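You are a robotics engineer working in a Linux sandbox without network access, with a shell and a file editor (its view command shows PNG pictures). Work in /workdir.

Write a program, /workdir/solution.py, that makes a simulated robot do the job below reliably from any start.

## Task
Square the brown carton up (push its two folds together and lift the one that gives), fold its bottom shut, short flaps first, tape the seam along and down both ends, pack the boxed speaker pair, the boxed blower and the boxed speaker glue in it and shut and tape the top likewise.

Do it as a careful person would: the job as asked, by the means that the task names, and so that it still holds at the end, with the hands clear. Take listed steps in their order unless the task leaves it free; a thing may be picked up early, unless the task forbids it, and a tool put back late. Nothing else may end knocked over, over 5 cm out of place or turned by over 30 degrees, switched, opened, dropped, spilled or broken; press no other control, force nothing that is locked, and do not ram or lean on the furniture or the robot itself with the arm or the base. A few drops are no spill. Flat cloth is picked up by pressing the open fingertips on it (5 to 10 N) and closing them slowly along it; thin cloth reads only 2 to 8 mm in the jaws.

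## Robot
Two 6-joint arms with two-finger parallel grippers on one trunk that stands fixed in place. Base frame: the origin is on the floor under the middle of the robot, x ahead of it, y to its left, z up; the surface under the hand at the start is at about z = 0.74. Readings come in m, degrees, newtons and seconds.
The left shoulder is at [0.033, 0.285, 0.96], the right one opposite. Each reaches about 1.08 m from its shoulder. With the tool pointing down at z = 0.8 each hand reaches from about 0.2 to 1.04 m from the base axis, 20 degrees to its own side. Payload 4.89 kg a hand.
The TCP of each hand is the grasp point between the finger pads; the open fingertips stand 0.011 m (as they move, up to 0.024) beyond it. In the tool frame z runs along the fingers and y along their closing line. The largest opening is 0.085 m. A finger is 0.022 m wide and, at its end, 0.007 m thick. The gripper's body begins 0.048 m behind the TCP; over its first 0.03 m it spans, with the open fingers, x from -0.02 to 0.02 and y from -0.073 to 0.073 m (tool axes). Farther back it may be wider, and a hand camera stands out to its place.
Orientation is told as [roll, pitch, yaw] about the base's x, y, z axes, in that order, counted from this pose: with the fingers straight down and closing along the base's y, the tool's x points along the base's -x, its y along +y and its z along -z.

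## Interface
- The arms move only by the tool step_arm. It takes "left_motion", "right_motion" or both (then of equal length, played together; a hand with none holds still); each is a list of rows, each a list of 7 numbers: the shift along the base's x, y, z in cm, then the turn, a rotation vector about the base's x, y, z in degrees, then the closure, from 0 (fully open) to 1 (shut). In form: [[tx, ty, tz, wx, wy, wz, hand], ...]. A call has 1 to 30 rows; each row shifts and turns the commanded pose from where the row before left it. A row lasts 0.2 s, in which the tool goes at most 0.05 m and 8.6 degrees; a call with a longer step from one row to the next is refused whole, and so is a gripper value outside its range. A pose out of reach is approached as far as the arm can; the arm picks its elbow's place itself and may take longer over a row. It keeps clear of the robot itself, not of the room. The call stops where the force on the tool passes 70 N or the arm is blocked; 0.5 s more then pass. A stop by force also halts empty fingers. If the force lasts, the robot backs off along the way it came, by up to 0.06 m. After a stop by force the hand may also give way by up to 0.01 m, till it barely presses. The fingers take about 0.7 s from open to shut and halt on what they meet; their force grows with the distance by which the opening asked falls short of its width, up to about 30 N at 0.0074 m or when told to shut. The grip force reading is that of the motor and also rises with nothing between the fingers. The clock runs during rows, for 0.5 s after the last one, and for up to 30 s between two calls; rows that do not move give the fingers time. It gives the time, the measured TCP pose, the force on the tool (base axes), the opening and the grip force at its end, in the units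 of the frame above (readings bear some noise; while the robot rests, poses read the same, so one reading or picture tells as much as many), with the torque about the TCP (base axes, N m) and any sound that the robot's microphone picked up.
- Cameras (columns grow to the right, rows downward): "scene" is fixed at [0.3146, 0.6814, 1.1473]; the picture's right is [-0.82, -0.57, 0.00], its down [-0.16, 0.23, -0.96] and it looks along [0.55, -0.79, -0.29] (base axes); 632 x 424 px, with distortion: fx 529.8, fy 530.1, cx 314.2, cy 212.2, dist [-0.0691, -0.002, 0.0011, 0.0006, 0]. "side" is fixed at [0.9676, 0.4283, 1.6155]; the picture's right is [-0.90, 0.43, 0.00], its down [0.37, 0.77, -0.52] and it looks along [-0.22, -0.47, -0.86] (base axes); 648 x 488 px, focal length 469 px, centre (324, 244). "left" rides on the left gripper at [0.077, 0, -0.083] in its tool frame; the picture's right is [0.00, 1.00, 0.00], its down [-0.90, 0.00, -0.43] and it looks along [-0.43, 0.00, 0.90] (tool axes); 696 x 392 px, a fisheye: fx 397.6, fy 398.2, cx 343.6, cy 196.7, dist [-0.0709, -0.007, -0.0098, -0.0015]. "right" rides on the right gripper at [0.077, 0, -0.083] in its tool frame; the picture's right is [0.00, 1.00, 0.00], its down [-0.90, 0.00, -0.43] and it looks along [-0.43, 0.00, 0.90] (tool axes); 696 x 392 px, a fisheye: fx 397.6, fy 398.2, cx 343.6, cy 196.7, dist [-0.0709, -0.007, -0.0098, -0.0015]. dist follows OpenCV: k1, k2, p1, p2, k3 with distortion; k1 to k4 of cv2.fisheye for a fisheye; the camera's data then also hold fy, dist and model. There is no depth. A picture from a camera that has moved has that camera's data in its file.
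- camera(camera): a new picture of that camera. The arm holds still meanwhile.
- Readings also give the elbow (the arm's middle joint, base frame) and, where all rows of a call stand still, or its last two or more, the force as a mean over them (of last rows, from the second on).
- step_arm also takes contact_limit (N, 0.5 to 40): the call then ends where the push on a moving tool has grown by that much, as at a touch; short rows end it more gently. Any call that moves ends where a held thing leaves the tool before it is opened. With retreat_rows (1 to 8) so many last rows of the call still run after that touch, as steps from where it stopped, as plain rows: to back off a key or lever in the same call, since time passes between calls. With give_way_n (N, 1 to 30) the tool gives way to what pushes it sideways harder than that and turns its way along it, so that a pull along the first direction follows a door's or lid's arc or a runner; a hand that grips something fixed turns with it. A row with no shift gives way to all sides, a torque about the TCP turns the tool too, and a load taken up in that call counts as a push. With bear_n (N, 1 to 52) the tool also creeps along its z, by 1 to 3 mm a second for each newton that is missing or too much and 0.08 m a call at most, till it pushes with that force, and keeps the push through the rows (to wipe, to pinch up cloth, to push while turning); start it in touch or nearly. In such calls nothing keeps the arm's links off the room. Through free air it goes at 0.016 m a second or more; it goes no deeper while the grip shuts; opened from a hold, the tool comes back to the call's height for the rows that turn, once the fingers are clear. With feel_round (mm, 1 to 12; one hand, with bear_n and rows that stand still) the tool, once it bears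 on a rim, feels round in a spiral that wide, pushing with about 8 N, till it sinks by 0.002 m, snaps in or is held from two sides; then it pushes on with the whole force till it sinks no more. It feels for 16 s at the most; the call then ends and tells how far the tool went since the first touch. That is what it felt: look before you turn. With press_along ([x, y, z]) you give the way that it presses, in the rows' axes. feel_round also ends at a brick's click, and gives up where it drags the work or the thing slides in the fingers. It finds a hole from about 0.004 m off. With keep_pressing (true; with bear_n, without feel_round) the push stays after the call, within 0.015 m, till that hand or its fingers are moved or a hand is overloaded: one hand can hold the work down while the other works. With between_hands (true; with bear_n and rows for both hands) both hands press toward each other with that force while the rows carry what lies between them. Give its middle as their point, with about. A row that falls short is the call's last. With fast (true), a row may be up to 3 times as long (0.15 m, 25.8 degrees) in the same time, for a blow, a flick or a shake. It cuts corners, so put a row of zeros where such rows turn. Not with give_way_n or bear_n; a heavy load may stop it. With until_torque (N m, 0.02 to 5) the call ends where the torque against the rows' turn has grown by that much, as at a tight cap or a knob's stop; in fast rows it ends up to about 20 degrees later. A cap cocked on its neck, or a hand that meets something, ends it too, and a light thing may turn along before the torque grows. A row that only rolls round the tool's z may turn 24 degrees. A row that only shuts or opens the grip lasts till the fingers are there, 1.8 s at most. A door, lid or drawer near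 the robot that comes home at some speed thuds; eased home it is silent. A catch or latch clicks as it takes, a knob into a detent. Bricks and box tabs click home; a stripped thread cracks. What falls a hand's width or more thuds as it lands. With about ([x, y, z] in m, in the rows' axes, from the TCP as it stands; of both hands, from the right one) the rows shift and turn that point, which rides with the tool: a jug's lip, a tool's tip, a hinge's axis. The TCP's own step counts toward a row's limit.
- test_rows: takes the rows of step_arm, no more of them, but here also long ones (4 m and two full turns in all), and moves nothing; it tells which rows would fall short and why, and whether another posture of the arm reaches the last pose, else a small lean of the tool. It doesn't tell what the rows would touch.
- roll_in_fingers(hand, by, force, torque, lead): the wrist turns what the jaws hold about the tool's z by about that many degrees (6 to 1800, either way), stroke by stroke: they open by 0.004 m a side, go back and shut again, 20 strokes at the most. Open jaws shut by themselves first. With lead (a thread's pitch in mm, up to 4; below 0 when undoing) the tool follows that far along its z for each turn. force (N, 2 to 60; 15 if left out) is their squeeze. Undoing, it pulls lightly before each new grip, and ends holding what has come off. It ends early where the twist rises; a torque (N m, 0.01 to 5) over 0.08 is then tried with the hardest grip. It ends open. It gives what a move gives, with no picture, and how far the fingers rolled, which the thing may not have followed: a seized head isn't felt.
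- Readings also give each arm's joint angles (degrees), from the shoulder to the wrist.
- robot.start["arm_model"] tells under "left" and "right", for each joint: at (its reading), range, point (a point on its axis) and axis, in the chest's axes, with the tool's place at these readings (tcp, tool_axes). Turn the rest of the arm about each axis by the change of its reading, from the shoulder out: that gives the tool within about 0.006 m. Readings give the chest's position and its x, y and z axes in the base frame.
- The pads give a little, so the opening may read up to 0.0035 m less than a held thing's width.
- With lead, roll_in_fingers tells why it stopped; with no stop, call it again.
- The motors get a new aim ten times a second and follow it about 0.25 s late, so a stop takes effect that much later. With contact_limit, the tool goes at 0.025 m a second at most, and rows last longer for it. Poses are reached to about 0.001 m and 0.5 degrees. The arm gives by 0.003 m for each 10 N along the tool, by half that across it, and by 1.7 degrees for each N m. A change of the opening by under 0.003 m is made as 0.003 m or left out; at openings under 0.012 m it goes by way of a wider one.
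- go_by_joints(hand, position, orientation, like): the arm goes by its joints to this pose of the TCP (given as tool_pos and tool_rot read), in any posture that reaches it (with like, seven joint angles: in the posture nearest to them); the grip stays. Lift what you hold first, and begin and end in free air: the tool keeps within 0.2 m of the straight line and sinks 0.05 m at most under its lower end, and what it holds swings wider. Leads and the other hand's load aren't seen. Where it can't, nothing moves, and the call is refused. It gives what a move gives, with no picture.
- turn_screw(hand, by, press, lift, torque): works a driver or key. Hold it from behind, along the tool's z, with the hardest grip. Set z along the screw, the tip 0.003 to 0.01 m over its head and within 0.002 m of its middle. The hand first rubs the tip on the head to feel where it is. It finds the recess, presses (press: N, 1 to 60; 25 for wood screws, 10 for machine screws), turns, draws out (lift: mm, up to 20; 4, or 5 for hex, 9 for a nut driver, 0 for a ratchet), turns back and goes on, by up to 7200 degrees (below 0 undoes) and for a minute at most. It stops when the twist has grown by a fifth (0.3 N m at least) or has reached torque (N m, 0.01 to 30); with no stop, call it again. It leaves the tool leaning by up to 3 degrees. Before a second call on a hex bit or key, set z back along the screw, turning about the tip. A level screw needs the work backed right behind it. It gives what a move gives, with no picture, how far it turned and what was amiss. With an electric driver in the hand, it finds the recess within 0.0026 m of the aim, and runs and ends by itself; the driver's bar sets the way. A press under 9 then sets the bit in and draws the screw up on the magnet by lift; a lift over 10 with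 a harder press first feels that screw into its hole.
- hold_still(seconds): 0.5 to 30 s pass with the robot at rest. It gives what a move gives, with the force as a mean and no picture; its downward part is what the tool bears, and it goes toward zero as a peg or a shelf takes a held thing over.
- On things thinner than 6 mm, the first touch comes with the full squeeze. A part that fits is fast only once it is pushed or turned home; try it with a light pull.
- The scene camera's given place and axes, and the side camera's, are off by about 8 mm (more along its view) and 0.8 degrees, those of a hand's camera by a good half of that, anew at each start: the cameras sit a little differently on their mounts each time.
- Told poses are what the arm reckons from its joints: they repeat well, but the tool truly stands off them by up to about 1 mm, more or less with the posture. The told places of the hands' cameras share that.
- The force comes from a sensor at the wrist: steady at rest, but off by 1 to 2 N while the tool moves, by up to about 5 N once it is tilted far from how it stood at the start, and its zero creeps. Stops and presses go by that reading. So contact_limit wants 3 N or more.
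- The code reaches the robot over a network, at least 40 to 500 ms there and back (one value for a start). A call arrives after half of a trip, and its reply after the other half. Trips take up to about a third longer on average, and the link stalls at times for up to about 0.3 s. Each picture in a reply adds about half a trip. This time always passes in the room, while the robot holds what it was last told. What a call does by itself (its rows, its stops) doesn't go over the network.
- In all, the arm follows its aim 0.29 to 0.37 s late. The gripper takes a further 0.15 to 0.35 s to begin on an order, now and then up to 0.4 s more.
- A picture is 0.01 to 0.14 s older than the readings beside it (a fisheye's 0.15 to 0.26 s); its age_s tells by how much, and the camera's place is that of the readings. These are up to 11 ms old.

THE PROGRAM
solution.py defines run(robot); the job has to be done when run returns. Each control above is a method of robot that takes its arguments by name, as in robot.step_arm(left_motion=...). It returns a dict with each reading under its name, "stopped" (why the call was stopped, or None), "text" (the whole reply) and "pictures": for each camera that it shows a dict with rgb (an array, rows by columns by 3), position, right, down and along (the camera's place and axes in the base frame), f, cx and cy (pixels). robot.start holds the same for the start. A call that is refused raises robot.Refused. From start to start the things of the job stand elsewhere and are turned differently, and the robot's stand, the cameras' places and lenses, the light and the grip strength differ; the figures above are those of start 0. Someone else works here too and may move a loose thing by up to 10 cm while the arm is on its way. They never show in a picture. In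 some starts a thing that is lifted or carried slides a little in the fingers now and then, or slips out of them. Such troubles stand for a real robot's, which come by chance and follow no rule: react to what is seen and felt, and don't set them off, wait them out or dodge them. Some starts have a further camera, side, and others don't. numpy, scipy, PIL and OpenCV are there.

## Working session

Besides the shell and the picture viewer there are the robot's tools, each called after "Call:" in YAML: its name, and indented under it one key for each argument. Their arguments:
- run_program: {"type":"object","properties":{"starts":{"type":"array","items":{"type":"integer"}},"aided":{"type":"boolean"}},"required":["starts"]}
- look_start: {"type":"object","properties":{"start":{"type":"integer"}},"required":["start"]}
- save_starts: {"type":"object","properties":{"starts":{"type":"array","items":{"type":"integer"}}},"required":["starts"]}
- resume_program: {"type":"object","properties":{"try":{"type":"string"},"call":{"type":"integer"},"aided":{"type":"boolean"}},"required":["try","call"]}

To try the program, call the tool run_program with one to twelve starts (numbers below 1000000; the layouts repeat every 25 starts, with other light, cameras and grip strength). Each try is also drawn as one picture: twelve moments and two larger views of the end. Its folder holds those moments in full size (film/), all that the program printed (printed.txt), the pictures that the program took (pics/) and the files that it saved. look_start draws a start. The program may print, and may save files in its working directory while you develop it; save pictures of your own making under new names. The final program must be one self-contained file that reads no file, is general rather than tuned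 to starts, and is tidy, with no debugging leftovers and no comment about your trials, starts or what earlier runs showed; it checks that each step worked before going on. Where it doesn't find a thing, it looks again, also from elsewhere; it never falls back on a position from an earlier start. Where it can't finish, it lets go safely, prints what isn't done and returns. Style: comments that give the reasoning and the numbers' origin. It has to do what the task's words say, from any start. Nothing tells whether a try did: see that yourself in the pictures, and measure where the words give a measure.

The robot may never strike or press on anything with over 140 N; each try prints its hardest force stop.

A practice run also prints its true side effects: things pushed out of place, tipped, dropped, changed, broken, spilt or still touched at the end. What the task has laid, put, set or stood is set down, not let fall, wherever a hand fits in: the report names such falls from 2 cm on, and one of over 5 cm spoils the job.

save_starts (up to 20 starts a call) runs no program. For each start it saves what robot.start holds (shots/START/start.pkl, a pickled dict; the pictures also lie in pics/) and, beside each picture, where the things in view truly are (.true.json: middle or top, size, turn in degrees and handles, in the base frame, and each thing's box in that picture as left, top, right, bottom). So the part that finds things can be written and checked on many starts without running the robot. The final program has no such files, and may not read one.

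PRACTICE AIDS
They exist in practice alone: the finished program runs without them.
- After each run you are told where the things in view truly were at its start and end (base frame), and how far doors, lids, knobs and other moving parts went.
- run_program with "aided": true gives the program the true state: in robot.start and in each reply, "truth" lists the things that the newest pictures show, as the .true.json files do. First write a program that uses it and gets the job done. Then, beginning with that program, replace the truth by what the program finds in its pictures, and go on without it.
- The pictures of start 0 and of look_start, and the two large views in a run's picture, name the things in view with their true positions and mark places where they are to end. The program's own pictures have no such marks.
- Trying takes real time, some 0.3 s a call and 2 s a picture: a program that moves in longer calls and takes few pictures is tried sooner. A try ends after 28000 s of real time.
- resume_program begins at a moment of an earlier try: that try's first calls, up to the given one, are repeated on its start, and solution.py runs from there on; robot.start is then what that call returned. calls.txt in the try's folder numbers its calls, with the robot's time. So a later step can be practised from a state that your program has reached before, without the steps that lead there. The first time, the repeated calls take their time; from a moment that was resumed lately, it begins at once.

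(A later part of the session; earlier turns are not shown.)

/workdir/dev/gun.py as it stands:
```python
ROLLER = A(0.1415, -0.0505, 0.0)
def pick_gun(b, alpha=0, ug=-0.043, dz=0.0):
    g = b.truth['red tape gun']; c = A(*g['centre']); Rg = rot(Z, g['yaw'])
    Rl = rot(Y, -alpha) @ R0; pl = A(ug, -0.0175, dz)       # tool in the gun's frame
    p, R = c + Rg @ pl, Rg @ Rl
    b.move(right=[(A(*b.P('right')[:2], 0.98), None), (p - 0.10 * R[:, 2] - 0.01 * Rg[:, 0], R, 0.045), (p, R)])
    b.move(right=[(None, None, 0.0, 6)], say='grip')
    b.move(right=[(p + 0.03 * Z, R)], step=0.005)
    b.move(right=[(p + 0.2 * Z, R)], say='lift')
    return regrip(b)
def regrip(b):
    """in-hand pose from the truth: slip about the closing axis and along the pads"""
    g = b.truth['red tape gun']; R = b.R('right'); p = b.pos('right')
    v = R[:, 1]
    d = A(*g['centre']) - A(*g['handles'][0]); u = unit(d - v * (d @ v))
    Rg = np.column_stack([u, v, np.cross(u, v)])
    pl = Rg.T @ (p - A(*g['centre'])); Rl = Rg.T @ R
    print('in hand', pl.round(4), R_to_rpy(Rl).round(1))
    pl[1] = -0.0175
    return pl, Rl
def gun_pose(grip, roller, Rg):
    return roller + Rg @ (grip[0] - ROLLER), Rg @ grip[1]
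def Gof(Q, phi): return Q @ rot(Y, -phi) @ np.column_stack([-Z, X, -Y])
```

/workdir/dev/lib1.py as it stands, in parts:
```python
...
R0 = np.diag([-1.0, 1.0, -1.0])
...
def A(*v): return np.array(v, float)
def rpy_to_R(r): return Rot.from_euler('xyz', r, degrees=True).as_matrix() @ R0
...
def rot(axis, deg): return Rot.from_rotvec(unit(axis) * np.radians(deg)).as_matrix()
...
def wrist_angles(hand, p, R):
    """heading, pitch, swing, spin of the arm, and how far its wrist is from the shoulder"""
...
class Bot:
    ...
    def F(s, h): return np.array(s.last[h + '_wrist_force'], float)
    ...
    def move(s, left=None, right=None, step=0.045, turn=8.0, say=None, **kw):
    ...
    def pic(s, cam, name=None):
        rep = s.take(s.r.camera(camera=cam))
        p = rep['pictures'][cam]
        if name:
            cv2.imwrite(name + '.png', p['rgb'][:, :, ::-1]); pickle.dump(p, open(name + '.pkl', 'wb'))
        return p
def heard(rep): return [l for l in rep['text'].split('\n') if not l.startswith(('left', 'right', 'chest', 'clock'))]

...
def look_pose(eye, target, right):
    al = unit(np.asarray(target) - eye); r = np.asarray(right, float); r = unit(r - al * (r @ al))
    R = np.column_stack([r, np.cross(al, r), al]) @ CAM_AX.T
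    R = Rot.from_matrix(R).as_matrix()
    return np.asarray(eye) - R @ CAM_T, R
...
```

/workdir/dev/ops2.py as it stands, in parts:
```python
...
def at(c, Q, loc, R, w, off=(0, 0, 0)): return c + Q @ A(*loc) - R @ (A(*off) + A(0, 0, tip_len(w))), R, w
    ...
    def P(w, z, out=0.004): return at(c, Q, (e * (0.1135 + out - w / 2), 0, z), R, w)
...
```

Call:
resume_program:
  try: "035_start24"
  call: 138
  aided: true

```text
start 24: the program ran to its end; ended at 343 s after 39 calls; force stops 0; side effects: spares carton back bottom is still touched; spares gun is still touched; picture: runs/036_start24/film.png
truly, at the start (base frame, m): brown carton middle [0.704, -0.16, 0.742], turned -90.0 degrees; boxed speaker pair middle [0.946, -0.048, 0.755], turned -102.0 degrees; brown carton inside top [0.659, -0.16, 0.818], turned -90.0 degrees; boxed blower middle [0.713, 0.082, 0.755], turned -160.0 degrees; boxed speaker glue middle [0.812, 0.091, 0.758], turned -96.0 degrees; brown carton right bottom flap middle [0.619, -0.345, 0.744], turned to -0.0 degrees (shut 90.0, open 0.0); brown carton back bottom flap middle [0.615, -0.31, 0.751], turned to 0.0 degrees (shut 90.0, open 0.0); brown carton back wall middle [0.704, -0.31, 0.751], turned to 178.0 degrees (shut 90.0, open 0.0); brown carton back top flap middle [0.793, -0.31, 0.751], turned to 0.0 degrees (shut 90.0, open 0.0); red tape gun middle [0.818, -0.589, 0.769], turned 13.0 degrees; brown carton front bottom flap middle [0.615, -0.16, 0.742], turned to 0.0 degrees (shut 90.0, open 0.0); brown carton left bottom flap middle [0.619, -0.125, 0.748], turned to 0.0 degrees (shut 90.0, open 0.0); brown carton left wall middle [0.704, -0.125, 0.748], turned to 2.0 degrees (shut 90.0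, open 0.0); brown carton front top flap middle [0.793, -0.16, 0.742], turned to 0.0 degrees (shut 90.0, open 0.0); brown carton left top flap middle [0.789, -0.125, 0.748], turned to 0.0 degrees (shut 90.0, open 0.0)
truly, at the end (base frame, m): brown carton middle [0.722, -0.175, 0.866], turned -13.0 degrees; boxed speaker pair middle [0.946, -0.048, 0.755], turned -102.0 degrees; brown carton inside top [0.739, -0.1, 0.911], turned -13.0 degrees; boxed blower middle [0.713, 0.085, 0.755], turned -161.0 degrees; boxed speaker glue middle [0.812, 0.091, 0.758], turned -96.0 degrees; brown carton back bottom flap middle [0.754, -0.063, 0.917], turned to 90.3 degrees (shut 90.0, open 0.0); brown carton back wall middle [0.762, -0.026, 0.866], turned to 92.6 degrees (shut 90.0, open 0.0); red tape gun middle [0.519, -0.048, 0.999], turned -18.0 degrees; brown carton right bottom flap middle [0.815, -0.115, 0.91], turned to 94.4 degrees (shut 90.0, open 0.0); brown carton front bottom flap middle [0.731, -0.137, 0.917], turned to 90.2 degrees (shut 90.0, open 0.0); brown carton left bottom flap middle [0.67, -0.086, 0.91], turned to 94.8 degrees (shut 90.0, open 0.0); brown carton right wall middle [0.851, -0.125, 0.866], turned to 87.4 degrees (shut 90.0, open 0.0); brown carton left wall middle [0.633, -0.076, 0.866], turned to 87.4 degrees (shut 90.0, open 0.0); brown carton back top flap middle [0.762, -0.028, 0.778], turned to 2.2 degrees (shut 90.0, open 0.0); brown carton right top flap middle [0.851, -0.125, 0.782], turned to -0.0 degrees (shut 90.0, open 0.0); brown carton left top flap middle [0.633, -0.076, 0.781], turned to 0.0 degrees (shut 90.0, open 0.0)
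truly, parts that move: brown carton right bottom flap turns from 90 (shut) to 0 (open) degrees: -0 at the start, -0 to 167.6 on the way, 94.4 at the end; brown carton back bottom flap turns from 90 (shut) to 0 (open) degrees: 0 at the start, 0 to 90.4 on the way, 90.3 at the end; brown carton back wall turns from 90 (shut) to 0 (open) degrees: 178 at the start, 91.1 to 178 on the way, 92.6 at the end; brown carton back top flap turns from 90 (shut) to 0 (open) degrees: 0 at the start, 0 to 6.1 on the way, 2.2 at the end; brown carton front bottom flap turns from 90 (shut) to 0 (open) degrees: 0 at the start, -0.8 to 90.4 on the way, 90.2 at the end; brown carton left bottom flap turns from 90 (shut) to 0 (open) degrees: 0 at the start, 0 to 95.2 on the way, 94.8 at the end; brown carton left wall turns from 90 (shut) to 0 (open) degrees: 2 at the start, 2 to 88.9 on the way, 87.4 at the end; brown carton front top flap turns from 90 (shut) to 0 (open) degrees: 0 at the start, -1.1 to 0.9 on the way, 0.5 at the end
 -3.2] FL [ 2. -2. 14.] [0.717, -0.173, 0.866] 90.4 87.9 []
0.122 -0.060 -5 F [ 4.2 -0.3 -3.7] FL [ 1. -2. 14.] [0.717, -0.173, 0.866] 90.4 88.1 []
0.119 -0.060 -5 F [ 5.6  0.8 -3.8] FL [ 1. -2. 13.] [0.716, -0.173, 0.866] 90.4 88.4 []
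0.119 -0.030 -5 F [ 4.3  0.1 -4.3] FL [ 0. -2. 12.] [0.716, -0.172, 0.866] 90.4 89.4 []
0.119 -0.003 -5 F [ 4.2  0.1 -4.2] FL [ 0. -2. 12.] [0.716, -0.171, 0.866] 90.4 89.7 []
0.117 0.007 -5 F [ 2.7  0.6 -3.5] FL [ 1. -2. 12.] [0.716, -0.171, 0.866] 90.4 90.1 []
0.110 0.011 -5 F [2.7 0.5 0.9] FL [ 1. -2. 12.] [0.716, -0.171, 0.866] 90.4 90.4 ['heard: rip']
0.010 0.011 -5 F [2.7 0.3 4.1] FL [ 1. -2. 11.] [0.716, -0.171, 0.866] 90.4 90.4 ['heard: rip, rip']
STOP stopped in row 3 (left hand): the held thing left the tool; the commanded pose is now the measured one
HB F [ 1.6  0.4 -2.5] FL [1. 0. 2.] [0.716, -0.174, 0.866] 90.4 90.4 []
HB F [ 1.6  0.4 -2.7] FL [-0.  1.  5.] [0.716, -0.174, 0.866] 90.3 90.4 []
HB F [ 1.6  0.5 -2.9] FL [-1.  1.  9.] [0.716, -0.174, 0.866] 90.3 90.4 []
-0.020 0.011 20 F [ 1.3  0.2 -0.3] FL [0. 1. 9.] [0.716, -0.174, 0.866] 90.3 90.4 ['heard: rip']
-0.050 0.011 45 F [ 1.5  0.3 -0.4] FL [-0.  1.  9.] [0.716, -0.174, 0.866] 90.3 90.4 ['heard: rip, rip']
-0.085 0.011 62 F [ 0.5  0.3 -0.5] FL [-0.  1.  9.] [0.716, -0.174, 0.866] 90.3 90.4 ['heard: rip, rip']
-0.105 0.011 62 F [-0.6 -0.1  1.4] FL [-0.  0.  9.] [0.716, -0.174, 0.866] 90.3 90.4 ['heard: rip']
-0.112 0.009 62 F [0.6 0.1 1.6] FL [-0.  1.  9.] [0.716, -0.174, 0.866] 90.3 90.4 []
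-0.117 0.004 62 F [-1.4  0.4 -3.9] FL [1. 0. 9.] [0.718, -0.174, 0.866] 90.3 90.4 ['heard: rip']
-0.119 -0.005 62 F [-0.3  0.1 -4.1] FL [ 2. -0.  9.] [0.718, -0.174, 0.867] 90.3 90.4 []
-0.119 -0.020 62 F [-1.5  0.  -4.6] FL [ 2. -0.  9.] [0.718, -0.174, 0.866] 90.3 90.4 []
-0.119 -0.040 62 F [-2.   0.4 -4.5] FL [ 2. -0.  9.] [0.718, -0.174, 0.866] 90.3 90.4 []
-0.119 -0.058 62 F [-2.6  0.6 -3.8] FL [ 2. -1.  8.] [0.718, -0.174, 0.866] 90.2 90.4 []
-0.119 -0.058 52 F [-1.3 -0.3 -4.9] FL [2. 1. 9.] [0.718, -0.174, 0.866] 90.2 90.4 []
-0.119 -0.058 46 F [-0.8 -0.3 -4.5] FL [1. 0. 9.] [0.718, -0.174, 0.866] 90.2 90.4 []
-0.119 -0.058 42 F [-1.6  0.3 -5.4] FL [1. 0. 9.] [0.718, -0.174, 0.866] 90.2 90.4 ['heard: snap']
-0.119 -0.058 38 F [-4.9  0.7 -3.1] FL [2. 0. 8.] [0.718, -0.174, 0.866] 90.2 90.4 []
-0.119 -0.058 34 F [-6.9 -0.  -0.7] FL [3. 0. 8.] [0.722, -0.175, 0.866] 90.2 90.4 []
-0.170 -0.058 40 F [ 1.   0.2 -5. ] FL [2. 1. 8.] [0.722, -0.175, 0.866] 90.2 90.4 []
```

```bash
cd /workdir && head -4 runs/036_start24/printed.txt | cut -c1-140; python3 - <<'E'
import cv2,numpy as np
ims=[cv2.imread('runs/036_start24/%s.png'%n) for n in ('a','d','bs','ds')]
cr=[cv2.resize(np.clip(i[y:y+260,x:x+330]*1.3,0,255).astype(np.uint8),None,fx=1.9,fy=1.9,interpolation=cv2.INTER_CUBIC) for i,(x,y) in zip(ims,((180,120),(180,120),(130,90),(130,90)))]
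cv2.imwrite('tmp/v.png',np.vstack([np.hstack(cr[:2]),np.hstack(cr[2:])]))
E
```

```text
L F [ 1.2  0.5 -3.8] FL [ 2. -1. 14.] [0.717, -0.174, 0.866] 90.4 87.3 []
0.140 -0.060 -5 F [ 1.7  0.4 -4.4] FL [ 2. -3. 14.] [0.717, -0.173, 0.866] 90.4 87.8 []
0.126 -0.060 -5 F [ 1.9  0.2 -3.2] FL [ 2. -2. 14.] [0.717, -0.173, 0.866] 90.4 87.9 []
0.122 -0.060 -5 F [ 4.2 -0.3 -3.7] FL [ 1. -2. 14.] [0.717, -0.173, 0.866] 90.4 88.1 []
```

View /workdir/tmp/v.png

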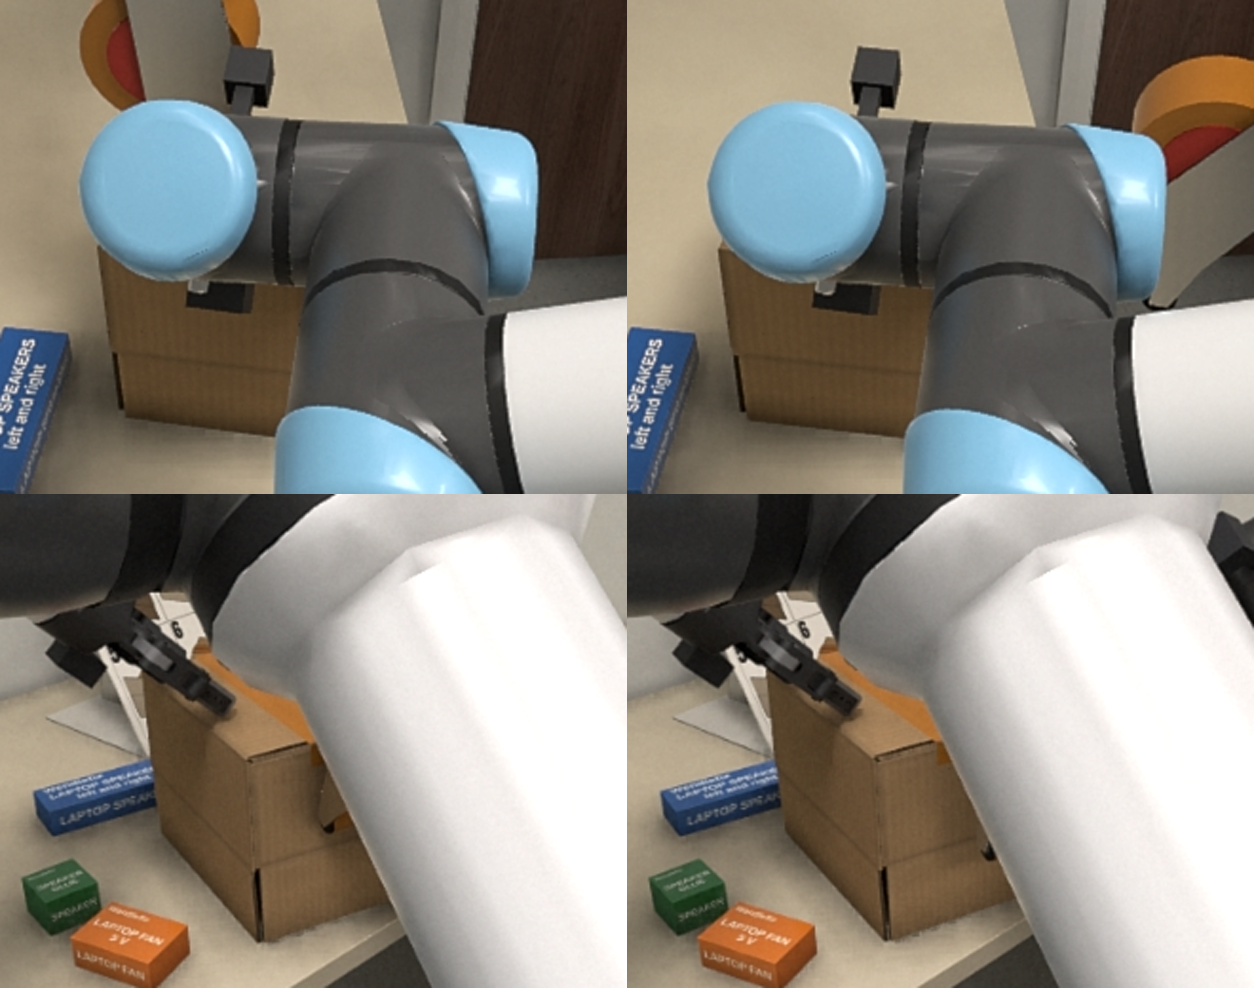

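```bash
cd /workdir/dev && cat > e17.py <<'E'
def run(robot):
    b = Bot(robot)
    b.pic('side')
    c = A(0.7385, -0.1, 0.917); Q = rot(Z, -14.4)
    grip = (A(-0.0555, -0.0175, -0.006), rpy_to_R([0, -34.8, 0]))
    b.cmd['left'] = b.cmd['left']._replace(w=0.07)
    def st(tag, rep):
        T = b.truth
        print(tag, 'F', (Q.T @ b.F('right')).round(1), 'FL', (Q.T @ b.F('left')).round(0), T['brown carton']['centre'][:2], [h[7:] for h in heard(rep)] or '')
    def go(x, z, phi, **kw):
        st('%.3f %.3f %d' % (x, z, phi), b.move(right=[gun_pose(grip, c + Q @ A(x, 0, z), Gof(Q, phi))], **kw))
    st('L', b.move(left=[(b.P('left') - 0.011 * Z,)], step=0.002))
    go(0.14, -0.06, -5)
    for x in (0.119, 0.113): go(x, -0.06, -5, step=0.003)
    for z in (-0.045, -0.03, -0.003): go(x, z, -5, step=0.005)
    go(0.113, 0.006, -5, step=0.004)
    go(0.107, 0.010, -5, step=0.004)
    go(0.01, 0.010, -5, step=0.008)
    b.move(left=[(b.P('left') + 0.015 * Z,)], step=0.005)
    b.move(left=[(b.P('left') + 0.03 * Z,)], step=0.015)
    R = Q @ rot(X, -45) @ rot(Z, 90) @ R0
    HB = lambda z, y=0.055: at(c, Q, (0.0, y, z), R, 0.08, (-0.011, 0, 0))
    b.move(left=[(b.P('left') + Q @ A(0, 0.16, 0.02),), HB(0.05, 0.12), HB(0.012)])
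    for z in (0.0, -0.009): st('HB', b.move(left=[HB(z)], step=0.003))
    for x, phi in ((-0.02, 20), (-0.05, 45), (-0.095, 62)): go(x, 0.008, phi, step=0.008, turn=6)
    for x, z in ((-0.108, 0.007), (-0.114, 0.002), (-0.114, -0.005), (-0.113, -0.015), (-0.111, -0.025), (-0.110, -0.04), (-0.110, -0.058)):
        go(x, z, 62, step=0.004)
    for phi in (48, 42): go(-0.112, -0.058, phi, turn=3)
    go(-0.17, -0.058, 45, step=0.01)
    b.move(left=[HB(0.02)], step=0.005); b.move(left=[HB(0.08, 0.15)])
    b.move(right=[gun_pose(grip, c + Q @ A(-0.17, -0.25, 0.0), Gof(Q, 45))])
    b.move(left=[look_pose(c + Q @ A(-0.25, 0.12, 0.15), c, -Y)]); b.pic('left', 'l1')
    b.move(left=[look_pose(c + Q @ A(0.2, 0.25, 0.12), c + Q @ A(0.11, 0, -0.02), X * 0.8 - Y * 0.4)]); b.pic('left', 'l2')
    b.pic('side', 'd')
E
cat > /tmp/s5.py <<'E'
exec(open('/workdir/dev/model.py').read())
c = A(0.7385, -0.1, 0.917); Q = rot(Z, -14.4)
for r in (-Y,Y,X,-X):
  for p in (look_pose(c + Q @ A(-0.25, 0.12, 0.15), c, r),look_pose(c + Q @ A(0.2, 0.25, 0.12), c + Q @ A(0.11, 0, -0.02), r)):
    print(r,p[0].round(2),p[1][:,2].round(2),wrist_angles('left',*p))
E
python3 /tmp/s5.py
```

```text
[-0. -1. -0.] [0.58 0.02 0.99] [ 0.86 -0.51 -0.08] (array([  23.13183235,  -85.47110988,   82.33043671, -161.48690027]), 0.39247668772658345)
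[-0. -1. -0.] [0.92 0.01 1.01] [-0.15 -0.66 -0.73] (array([   7.11719887,    5.57737709,   47.57037351, -145.7617258 ]), 0.8532415786429567)
[0. 1. 0.] [0.62 0.02 1.04] [ 0.36 -0.51 -0.78] (array([ 16.4709105 , -32.10179013,  67.17683437,  -0.22175914]), 0.4973176129685285)
[0. 1. 0.] [0.96 0.01 0.96] [-0.74 -0.66 -0.11] (array([  5.90497012,  80.93753802,  42.81615479, -23.54750792]), 1.0948459897816256)
[1. 0. 0.] [ 0.6  -0.    1.04] [ 0.61 -0.23 -0.76] (array([ 28.75445796, -40.39294887,  95.00511338, -35.84652344]), 0.4873731573170183)
[1. 0. 0.] [ 0.94 -0.    1.02] [-0.45 -0.43 -0.78] (array([  10.56792742,   24.82851545,   59.69771084, -107.05093456]), 0.9833558769275103)
[-1. -0. -0.] [0.6  0.04 0.99] [ 0.61 -0.79 -0.1 ] (array([  7.99743614, -81.97503325,  45.94135313, 148.58009598]), 0.403075762091129)
[-1. -0. -0.] [0.94 0.03 0.96] [-0.45 -0.89 -0.06] (array([ 2.2342216 , 82.00903409, 24.70063262, 22.79102659]), 0.9876585794889506)
```

```bash
cd /workdir; ls; ls dev; cat dev/lib1.py
```

```text
dev
pics
runs
shots
solution.py
start0
tmp
cam.py
e1.py
e10.py
e11.py
e12.py
e13.py
e14.py
e15.py
e16.py
e17.py
e2.py
e3.py
e4.py
e5.py
e6.py
e7.py
e8.py
e9.py
gun.py
kin.py
l.py
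lib0.py
lib1.py
model.py
ops.py
ops2.py
sheet.py
import numpy as np, cv2, pickle, json, math
from collections import namedtuple
from scipy.spatial.transform import Rotation as Rot

X, Y, Z = np.eye(3)
R0 = np.diag([-1.0, 1.0, -1.0])
HANDS = ('left', 'right')
SIDE = {'left': 1, 'right': -1}
def A(*v): return np.array(v, float)
def rpy_to_R(r): return Rot.from_euler('xyz', r, degrees=True).as_matrix() @ R0
def R_to_rpy(R): return Rot.from_matrix(R @ R0).as_euler('xyz', degrees=True)
def unit(v):
    v = np.asarray(v, float); return v / np.linalg.norm(v)
def rot(axis, deg): return Rot.from_rotvec(unit(axis) * np.radians(deg)).as_matrix()
def turn_between(R, R1): return Rot.from_matrix(R1 @ R.T).as_rotvec(degrees=True)
def sin(a): return math.sin(math.radians(a))
def cos(a): return math.cos(math.radians(a))
def atan2(y, x): return math.degrees(math.atan2(y, x))
def tool_R(z, y=None, x=None):
    z = unit(z)
    if y is not None:
        y = np.asarray(y, float); y = unit(y - z * (y @ z)); x = np.cross(y, z)
    else:
        x = np.asarray(x, float); x = unit(x - z * (x @ z)); y = np.cross(z, x)
    return np.column_stack([x, y, z])
MIRROR = np.diag([1.0, -1.0, 1.0])
def wrist_angles(hand, p, R):
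    """heading, pitch, swing, spin of the arm, and how far its wrist is from the shoulder"""
    if hand == 'left': p, R = MIRROR @ p, MIRROR @ R @ MIRROR
    z = R[:, 2]; w = p - 0.242 * z - A(0.06, -0.42, 0.96)
    head = atan2(w[1], w[0]) - math.degrees(math.asin(min(1, 0.134 / math.hypot(w[0], w[1]))))
    e, n = A(cos(head), sin(head), 0), A(-sin(head), cos(head), 0)
    a = unit(np.cross(z, n))
    spin = atan2(np.cross(-a, R[:, 0]) @ z, -a @ R[:, 0])
    w1 = w - 0.1 * a
    return A(head, atan2(-a[2], a @ e), math.degrees(math.acos(z @ n)), spin), math.hypot(w1 @ e, w1[2])
def wrist_R(hand, q):
    R = rot(Z, q[0]) @ rot(Y, q[1]) @ rot(X, 90 - q[2]) @ R0 @ rot(Z, q[3])
    return MIRROR @ R @ MIRROR if hand == 'left' else R

Pose = namedtuple('Pose', 'p R w rows', defaults=(None, None, None, 1))
class Bot:
    def __init__(s, robot):
        s.r = robot; s.last = robot.start; s.truth = {}
        s.take(robot.start)
        s.cmd = {h: Pose(s.pos(h), s.R(h), 0.0 if s.last[h + '_grasp_force'] > 10 else min(0.085, s.last[h + '_width'])) for h in HANDS}
    def sync(s, h): s.cmd[h] = Pose(s.pos(h), s.R(h), s.cmd[h].w)
    def P(s, h): return s.cmd[h].p.copy()
    def take(s, rep):
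        if 'left_tool_pos' in rep: s.last = rep
        for th in rep.get('truth') or []: s.truth[th['name']] = th
        return rep
    def pos(s, h): return np.array(s.last[h + '_tool_pos'], float)
    def R(s, h): return rpy_to_R(s.last[h + '_tool_rot'])
    def F(s, h): return np.array(s.last[h + '_wrist_force'], float)
    def T(s, h): return np.array(s.last[h + '_wrist_torque'], float)
    def leg(s, h, a, b, n):
        rv = turn_between(a.R, b.R); ks = np.arange(1, n + 1) / n
        if np.linalg.norm(rv) > 40:
            qa, qb = wrist_angles(h, a.p, a.R)[0], wrist_angles(h, b.p, b.R)[0]
            Rs = [wrist_R(h, qa + (qb - qa) * k) for k in ks]
        else:
            Rs = [Rot.from_rotvec(rv * k, degrees=True).as_matrix() @ a.R for k in ks]
        return [Pose(a.p + (b.p - a.p) * k, R, b.w) for k, R in zip(ks, Rs)]
    def need(s, h, a, b, step, turn):
        ang = np.linalg.norm(turn_between(a.R, b.R))
        if ang > 40:
            Rs = [a.R] + [x.R for x in s.leg(h, a, b, 10)]
            ang = 10.3 * max(np.linalg.norm(turn_between(u, v)) for u, v in zip(Rs, Rs[1:]))
        return max(b.rows, math.ceil(np.linalg.norm(b.p - a.p) / step - 1e-6), math.ceil(ang / turn - 1e-6))
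    def move(s, left=None, right=None, step=0.045, turn=8.0, say=None, **kw):
        paths = {}
        for h, path in (('left', left), ('right', right)):
            if not path: continue
            pts = [s.cmd[h]]
            for wp in path:
                wp = Pose(*wp)
                pts.append(Pose(*[o if v is None else v for o, v in zip(pts[-1][:3], wp[:3])], wp.rows))
            paths[h] = pts
        need = {h: [s.need(h, a, b, step, turn) for a, b in zip(p, p[1:])] for h, p in paths.items()}
        if len(paths) == 2 and len(left) == len(right):
            need = dict.fromkeys(HANDS, list(np.maximum(need['left'], need['right'])))
        todo = {h: [x for a, b, n in zip(p, p[1:], need[h]) for x in s.leg(h, a, b, n)] for h, p in paths.items()}
        n = max(len(t) for t in todo.values())
        for t in todo.values(): t += [t[-1]] * (n - len(t))
        i = 0
        while i < n:
            rows = {}
            for h, t in todo.items():
                pts = [s.cmd[h]] + t[i:i + 30]
                rows[h + '_motion'] = [[float(v) for v in (*(100 * (b.p - a.p)), *turn_between(a.R, b.R), 1 - b.w / 0.085)] for a, b in zip(pts, pts[1:])]
            rep = s.take(s.r.step_arm(**rows, **kw))
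            j = min(n, i + 30)
            for h, t in todo.items():
                s.cmd[h] = t[j - 1]
                if rep['stopped'] or kw.get('bear_n') or kw.get('give_way_n'): s.sync(h)
                elif np.linalg.norm(t[j - 1].p - s.pos(h)) > 0.02 or np.linalg.norm(turn_between(t[j - 1].R, s.R(h))) > 10:
                    print('SHORT', h, t[j - 1].p.round(3), s.pos(h), [np.round(x, 3) for x in wrist_angles(h, *t[j - 1][:2])], heard(rep)); raise RuntimeError('short')
            if rep['stopped']:
                if 'contact_limit' not in kw: print('STOP', rep['stopped'][:150])
                break
            i = j
        if say is not None:
            print(say, 't=%.1f' % rep['clock'], 'stopped:', (rep['stopped'] or '')[:70], ' | '.join('%s p=%s r=%s F=%s w=%.4f g=%.0f' % (h, rep[h + '_tool_pos'], rep[h + '_tool_rot'], rep[h + '_wrist_force'], rep[h + '_width'], rep[h + '_grasp_force']) for h in todo))
        return rep
    def both(s, poses, **kw): return s.move(left=[P['left'] for P in poses], right=[P['right'] for P in poses], **kw)
    def hold(s, t): return s.take(s.r.hold_still(seconds=t))
    def pic(s, cam, name=None):
        rep = s.take(s.r.camera(camera=cam))
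        p = rep['pictures'][cam]
        if name:
            cv2.imwrite(name + '.png', p['rgb'][:, :, ::-1]); pickle.dump(p, open(name + '.pkl', 'wb'))
        return p
def heard(rep): return [l for l in rep['text'].split('\n') if not l.startswith(('left', 'right', 'chest', 'clock'))]

CAM_T = A(0.077, 0, -0.083)
CAM_AX = np.array([[0, 1, 0], [-0.9028, 0, -0.4301], [-0.4301, 0, 0.9028]]).T   # right, down, along in tool axes
def look_pose(eye, target, right):
    al = unit(np.asarray(target) - eye); r = np.asarray(right, float); r = unit(r - al * (r @ al))
    R = np.column_stack([r, np.cross(al, r), al]) @ CAM_AX.T
    R = Rot.from_matrix(R).as_matrix()
    return np.asarray(eye) - R @ CAM_T, R
def tip_len(w): return 0.0245 - 0.0135 * (w / 0.085) ** 2.2
TIP = A(0, 0, 0.0245)
def show(b, tag):
    T = b.truth; c = T['brown carton']
    def n(k): return '%4.0f' % T['brown carton ' + k]['now'] if 'brown carton ' + k in T else '   ?'
    print('%-7s c=%s y%.0f t%.0f w%s b%s%s%s%s t%s%s%s%s FL%s FR%s' % (tag, c['centre'], c['yaw'], c['tilt'], n('left wall'),
          *[n(s + ' ' + e + ' flap') for e in ('bottom', 'top') for s in ('left', 'right', 'front', 'back')], b.F('left').round(0), b.F('right').round(0)))
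def centre_of(b):
    T = b.truth
    return (A(*T['brown carton left wall']['centre']) + A(*T['brown carton right wall']['centre'])) / 2
```

```bash
cd /workdir; cat dev/cam.py dev/gun.py dev/ops.py dev/ops2.py
```

```text
class Cam:
    def __init__(s, p):
        s.rgb = p['rgb']; s.o = np.array(p['position'], float)
        s.M = Rot.from_matrix(np.column_stack([p['right'], p['down'], p['along']])).as_matrix()
        s.f = np.array([p['f'], p.get('fy', p['f'])]); s.c = np.array([p['cx'], p['cy']])
        s.model = p.get('model'); s.d = np.array(p.get('dist', [0] * 5), float)
        s.K = np.array([[s.f[0], 0, s.c[0]], [0, s.f[1], s.c[1]], [0, 0, 1]])
    def px(s, P):
        P = np.asarray(P, float); Q = (P - s.o) @ s.M
        if s.model == 'fisheye':
            r = np.hypot(Q[..., 0], Q[..., 1]) + 1e-12; t = np.arctan2(r, Q[..., 2]); t2 = np.minimum(t * t, 1.6)
            k = t * (1 + t2 * (s.d[0] + t2 * (s.d[1] + t2 * (s.d[2] + t2 * s.d[3])))) / r
            return Q[..., :2] * k[..., None] * s.f + s.c
        zz = np.maximum(Q[..., 2], 1e-3); x = Q[..., 0] / zz; y = Q[..., 1] / zz; r2 = np.minimum(x * x + y * y, 1.5)
        k = 1 + r2 * (s.d[0] + r2 * (s.d[1] + r2 * s.d[4]))
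        return np.stack([x * k + 2 * s.d[2] * x * y + s.d[3] * (r2 + 2 * x * x), y * k + s.d[2] * (r2 + 2 * y * y) + 2 * s.d[3] * x * y], -1) * s.f + s.c
    def ray(s, uv):
        uv = np.asarray(uv, float); sh = uv.shape[:-1]; uv = uv.reshape(-1, 1, 2)
        n = cv2.fisheye.undistortPoints(uv, s.K, s.d[:4]) if s.model == 'fisheye' else cv2.undistortPoints(uv, s.K, s.d)
        d = np.c_[n.reshape(-1, 2), np.ones(len(n))] @ s.M.T
        return (d / np.linalg.norm(d, axis=1)[:, None]).reshape(sh + (3,))
    def on_plane(s, uv, p0, n):
        d = s.ray(uv); return s.o + d * (((np.asarray(p0) - s.o) @ n) / (d @ n))[..., None]
    def plan(s, o, u, v, w, h, res):
        """The picture laid onto the plane o + i*res*u + j*res*v."""
        i, j = np.meshgrid(np.arange(w), np.arange(h))
        q = s.px(o + res * (i[..., None] * u + j[..., None] * v)).astype(np.float32)
        return cv2.remap(s.rgb, q[..., 0], q[..., 1], cv2.INTER_CUBIC)
ROLLER = A(0.1415, -0.0505, 0.0)
def pick_gun(b, alpha=0, ug=-0.043, dz=0.0):
    g = b.truth['red tape gun']; c = A(*g['centre']); Rg = rot(Z, g['yaw'])
    Rl = rot(Y, -alpha) @ R0; pl = A(ug, -0.0175, dz)       # tool in the gun's frame
    p, R = c + Rg @ pl, Rg @ Rl
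    b.move(right=[(A(*b.P('right')[:2], 0.98), None), (p - 0.10 * R[:, 2] - 0.01 * Rg[:, 0], R, 0.045), (p, R)])
    b.move(right=[(None, None, 0.0, 6)], say='grip')
    b.move(right=[(p + 0.03 * Z, R)], step=0.005)
    b.move(right=[(p + 0.2 * Z, R)], say='lift')
    return regrip(b)
def regrip(b):
    """in-hand pose from the truth: slip about the closing axis and along the pads"""
    g = b.truth['red tape gun']; R = b.R('right'); p = b.pos('right')
    v = R[:, 1]
    d = A(*g['centre']) - A(*g['handles'][0]); u = unit(d - v * (d @ v))
    Rg = np.column_stack([u, v, np.cross(u, v)])
    pl = Rg.T @ (p - A(*g['centre'])); Rl = Rg.T @ R
    print('in hand', pl.round(4), R_to_rpy(Rl).round(1))
    pl[1] = -0.0175
    return pl, Rl
def gun_pose(grip, roller, Rg):
    return roller + Rg @ (grip[0] - ROLLER), Rg @ grip[1]
def Gof(Q, phi): return Q @ rot(Y, -phi) @ np.column_stack([-Z, X, -Y])
def carry(b, c0, yaw0, c1, yaw1, p0, p1, top, lam=40, half=0.113):
    """yaw: of the squeeze line from the y axis"""
    w = 0.06
    def pose(c, yaw, pitch, gap):
        out = {}; Q = rot(Z, yaw)
        for h, s in SIDE.items():
            R = Q @ rot(Y, -pitch) @ rot(X, -s * lam) @ rot(Z, -90 * s) @ R0
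            out[h] = (c + s * (half + gap) * Q @ Y - R @ A(-0.011, 0, tip_len(w)), R, w)
        return out
    b.both([pose(c0 + 0.08 * Z, yaw0, p0, 0.05), pose(c0, yaw0, p0, 0.02)])
    b.both([pose(c0, yaw0, p0, 0.0)], step=0.005); show(b, 'touch')
    gap = 0
    for i in range(5):
        f = (b.F('left') - b.F('right')) @ rot(Z, yaw0) @ Y / 2
        if f > 7: break
        gap -= max(0.0007, (9 - f) / 6000)
        b.both([pose(c0, yaw0, p0, gap)], step=0.005)
    show(b, 'squeeze'); print(gap)
    up = A(c0[0], c0[1], top); dn = A(c1[0], c1[1], top)
    b.both([pose(up, yaw0, p0, gap)], step=0.02); show(b, 'up')
    b.both([pose(up + (dn - up) * k, yaw0 + (yaw1 - yaw0) * k, p0 + (p1 - p0) * k, gap) for k in np.linspace(0, 1, 16)[1:]]); show(b, 'turned')
    b.both([pose(c1 + 0.01 * Z, yaw1, p1, gap)], step=0.015)
    b.both([pose(c1, yaw1, p1, gap)], step=0.004); show(b, 'down')
    b.both([pose(c1, yaw1, p1, 0.01)], step=0.005)
    b.both([pose(c1, yaw1, p1, 0.04), pose(c1 + 0.1 * Z, yaw1, 40, 0.06)]); show(b, 'free')
PARK = {'left': (A(0.6, 0.25, 1.08), R0), 'right': (A(0.6, -0.42, 1.08), R0)}
def short_flaps(b, c, Q):
    def pose(a, gap=0.0, r=0.06):
        out = {}; t = np.radians(a)
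        for h, s in SIDE.items():
            e = -s
            R = Q @ rot(X, -s * 22) @ rot(Y, e * 10) @ rot(Z, -90 * s) @ R0
            d = A(-e * np.sin(t), 0, np.cos(t)); n = A(e * np.cos(t), 0, np.sin(t))
            tip = c + Q @ (e * 0.11 * X + r * d + n * (0.003 + gap + 0.008 * np.cos(t) + 0.004 * np.sin(t)))
            out[h] = (tip - R @ TIP, R, 0.0)
        return out
    P = pose(0, 0.02)
    b.both([{h: (v[0] + 0.05 * Z, v[1], 0.0) for h, v in P.items()}, P])
    for a in (0, 20, 40, 60, 75, 90):
        b.both([pose(a - 10 if a else 0), pose(a)], step=0.008); show(b, 'S%d' % a)
    b.pic('side', 's90')
    b.both([pose(a) for a in (80, 70, 60, 50, 40, 30)], step=0.01)
    b.both([pose(20, 0.0, 0.12)]); show(b, 'rel')
    for h, s in SIDE.items():
        o = 'right' if s > 0 else 'left'; e = -s; R = Q @ R0
        b.move(**{o: [PARK[o]]})
        def one(a, r=0.06):
            t = np.radians(a); d = A(-e * np.sin(t), 0, np.cos(t)); n = A(e * np.cos(t), 0, np.sin(t))
            return c + Q @ (e * 0.11 * X + r * d + n * (0.003 + 0.011 * abs(np.cos(t)))) - R @ TIP, R
        b.move(**{h: [(one(50)[0] + 0.07 * Z, R), (one(50)[0] + 0.01 * Z, R)]})
        b.move(**{h: [one(a) for a in (50, 60, 70, 80, 90)]}, step=0.01); show(b, 'O90')
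        for a in (110, 125, 135, 145):
            b.move(**{h: [one(a - 7), one(a)]}, step=0.01); show(b, 'O%d' % a)
        b.move(**{h: [one(a) for a in (135, 120, 105, 90, 75)] + [(one(75)[0] + 0.1 * Z,)]}, step=0.02); show(b, 'rel')
def frame_of(b):
    T = b.truth; d = A(*T['brown carton right wall']['centre']) - A(*T['brown carton left wall']['centre'])
    if d[0] - d[1] < 0: d = -d
    return rot(Z, atan2(d[1], d[0]))
def long_flaps(b, c, Q):
    def pose(a, gap=0.0, r=0.055):
        out = {}
        for h, s in SIDE.items():
            R = Q @ rot(X, -s * (15 if s > 0 else 35)) @ rot(Y, -25 if s > 0 else 0) @ R0
            d = A(0, -s * sin(a), cos(a)); n = A(0, s * cos(a), sin(a))
            tip = c + Q @ (s * 0.075 * Y + r * d + n * (0.003 + gap + 0.007 * cos(a) + 0.005 * sin(a)))
            out[h] = (tip - R @ TIP, R, 0.0)
        return out
    P = pose(0, 0.02)
    b.both([{h: (v[0] + 0.04 * Z, v[1], 0.0) for h, v in P.items()}, P])
    for a in (0, 10, 20, 30, 40, 50):
        b.both([pose(a)], step=0.008); show(b, 'L%d' % a)
    b.pic('side', 'l50')
    return pose
def crease(b, h, c, Q, e, depth=0.028, wend=0.010):
    R = Q @ rot(Z, 90 if h == 'right' else -90) @ R0
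    if abs(wrist_angles(h, c, R)[0][3]) > 100: R = rot(Z, 180) @ R
    def at(w, z, out=0.004): return c + Q @ X * e * (0.113 + out - w / 2) + (z + tip_len(w)) * Z, R, w
    b.move(**{h: [at(0.058, 0.085), at(0.058, 0.04)]})
    b.move(**{h: [at(0.058, -depth)]}, step=0.012); show(b, 'down')
    for w in (0.04, 0.025, wend):
        b.move(**{h: [at(w, -depth, 0.0) + (4,)]}); show(b, 'w%.3f' % b.last[h + '_width'])
    b.move(**{h: [at(0.058, -depth) + (5,)]}); show(b, 'open')
    b.move(**{h: [at(0.058, 0.085)]}, step=0.02); show(b, 'up')
HL, HW = 0.112, 0.0767
def frame(b, like):
    T = b.truth; C = lambda n: A(*T['brown carton' + n]['centre'])
    l, r, f, k = C(' left wall'), C(' right wall'), C(''), C(' back wall')
    d = r - l
    if d @ rot(Z, like) @ X < 0: d = -d
    return (l + r) / 2 + 0.051 * Z, rot(Z, atan2(d[1], d[0]))
def at(c, Q, loc, R, w, off=(0, 0, 0)): return c + Q @ A(*loc) - R @ (A(*off) + A(0, 0, tip_len(w))), R, w
def swivel(b, c0, y0, c1, y1):
    def pose(k, z, w, lift=0.0):
        c = c0 + (c1 - c0) * k + lift * Z; Q = rot(Z, y0 + (y1 - y0) * k)
        return {h: at(c, Q, (-s * HL, 0, z), Q @ rot(X, 0 if s > 0 else 15) @ rot(Z, 90) @ R0, 0.03)[:2] + (w,) for h, s in SIDE.items()}
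    b.both([pose(0, 0.11, 0.04), pose(0, 0.09, 0.04)])
    b.both([pose(0, 0.04, 0.04)], step=0.015)
    b.both([{h: v + (6,) for h, v in pose(0, 0.04, 0.0).items()}]); show(b, 'pinch')
    b.both([pose(0, 0.04, 0.0, 0.004)] + [pose(k, 0.04, 0.0, 0.004) for k in np.linspace(0, 1, 15)[1:]] + [pose(1, 0.04, 0.0)]); show(b, 'turned')
    b.both([{h: v + (4,) for h, v in pose(1, 0.04, 0.03).items()}, pose(1, 0.10, 0.03)], step=0.02); show(b, 'free')
def short_pose(c, Q, h, a, gap=0.0, r=0.052, up=0.0):
    s = SIDE[h]; e = -s
    R = Q @ rot(X, -s * 15) @ rot(Y, e * (10 if s > 0 else 10 * min(1, a / 60))) @ rot(Z, 90 * s) @ R0
    n = 0.0015 + gap + 0.007 * cos(a) + 0.004 * sin(a)
    return at(c, Q, (e * (HL - r * sin(a) + n * cos(a)), -s * 0.009, -0.004 + r * cos(a) + n * sin(a) + up), R, 0.0)
def long_pose(c, Q, h, a, gap=0.0, r=0.06, x=0.0, up=0.0):
    s = SIDE[h]; R = Q @ rot(X, -s * 30) @ R0
    n = 0.0015 + gap + 0.006 * cos(a) + 0.003 * sin(a)
    return at(c, Q, (x, s * (HW - r * sin(a) + n * cos(a)), r * cos(a) + n * sin(a) + up), R, 0.0)
def crease2(b, h, c, Q, depth=0.032):
    s = SIDE[h]; e = -s
    R = Q @ rot(X, 0 if s > 0 else 12) @ rot(Z, 90 * s) @ R0
    def P(w, z, out=0.004): return at(c, Q, (e * (0.1135 + out - w / 2), 0, z), R, w)
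    b.move(**{h: [P(0.048, 0.095), P(0.048, 0.06)]})
    b.move(**{h: [P(0.048, -depth)]}, step=0.012); show(b, 'down')
    for w in (0.03, 0.010, 0.010):
        b.move(**{h: [P(w, -depth, 0.0) + (4,)]}); show(b, 'w%.3f' % b.last[h + '_width'])
    b.move(**{h: [P(0.058, -depth) + (5,)]})
    b.move(**{h: [P(0.058, 0.095)]}, step=0.02); show(b, 'up')
def LP(c, Q, h, a, gap=0.0, up=0.0, r=0.058, x=0.0):
    s = SIDE[h]; R = Q @ rot(X, -s * 35) @ R0
    n = 0.0015 + gap + 0.006 * cos(a) + 0.003 * sin(a)
    return at(c, Q, (x, s * (HW - r * sin(a) + n * cos(a)), r * cos(a) + n * sin(a) + up), R, 0.0)
def long_both(b, c, Q):
    L = lambda a, **k: {h: LP(c, Q, h, a, **k) for h in HANDS}
    b.both([L(0, gap=0.03, up=0.07), L(0, gap=0.015)])
    for a in (0, 20, 40, 60, 75):
        b.both([L(max(0, a - 10)), L(a)], step=0.008); show(b, 'L%d' % a)
    b.both([L(60), L(45), L(35), L(35, up=0.07)], step=0.015); show(b, 'rel')
def hold_a(b, c, Q):
    R = Q @ rot(Y, -25) @ R0
    HA = lambda z: at(c, Q, (-0.055, 0, z), R, 0.07, (0.011, 0, 0))
    b.move(left=[HA(0.10), HA(0.07)])
    for z in (0.02, 0.003, -0.002, -0.004):
        b.move(left=[HA(z)], step=0.008); show(b, 'z%.3f' % z)
```

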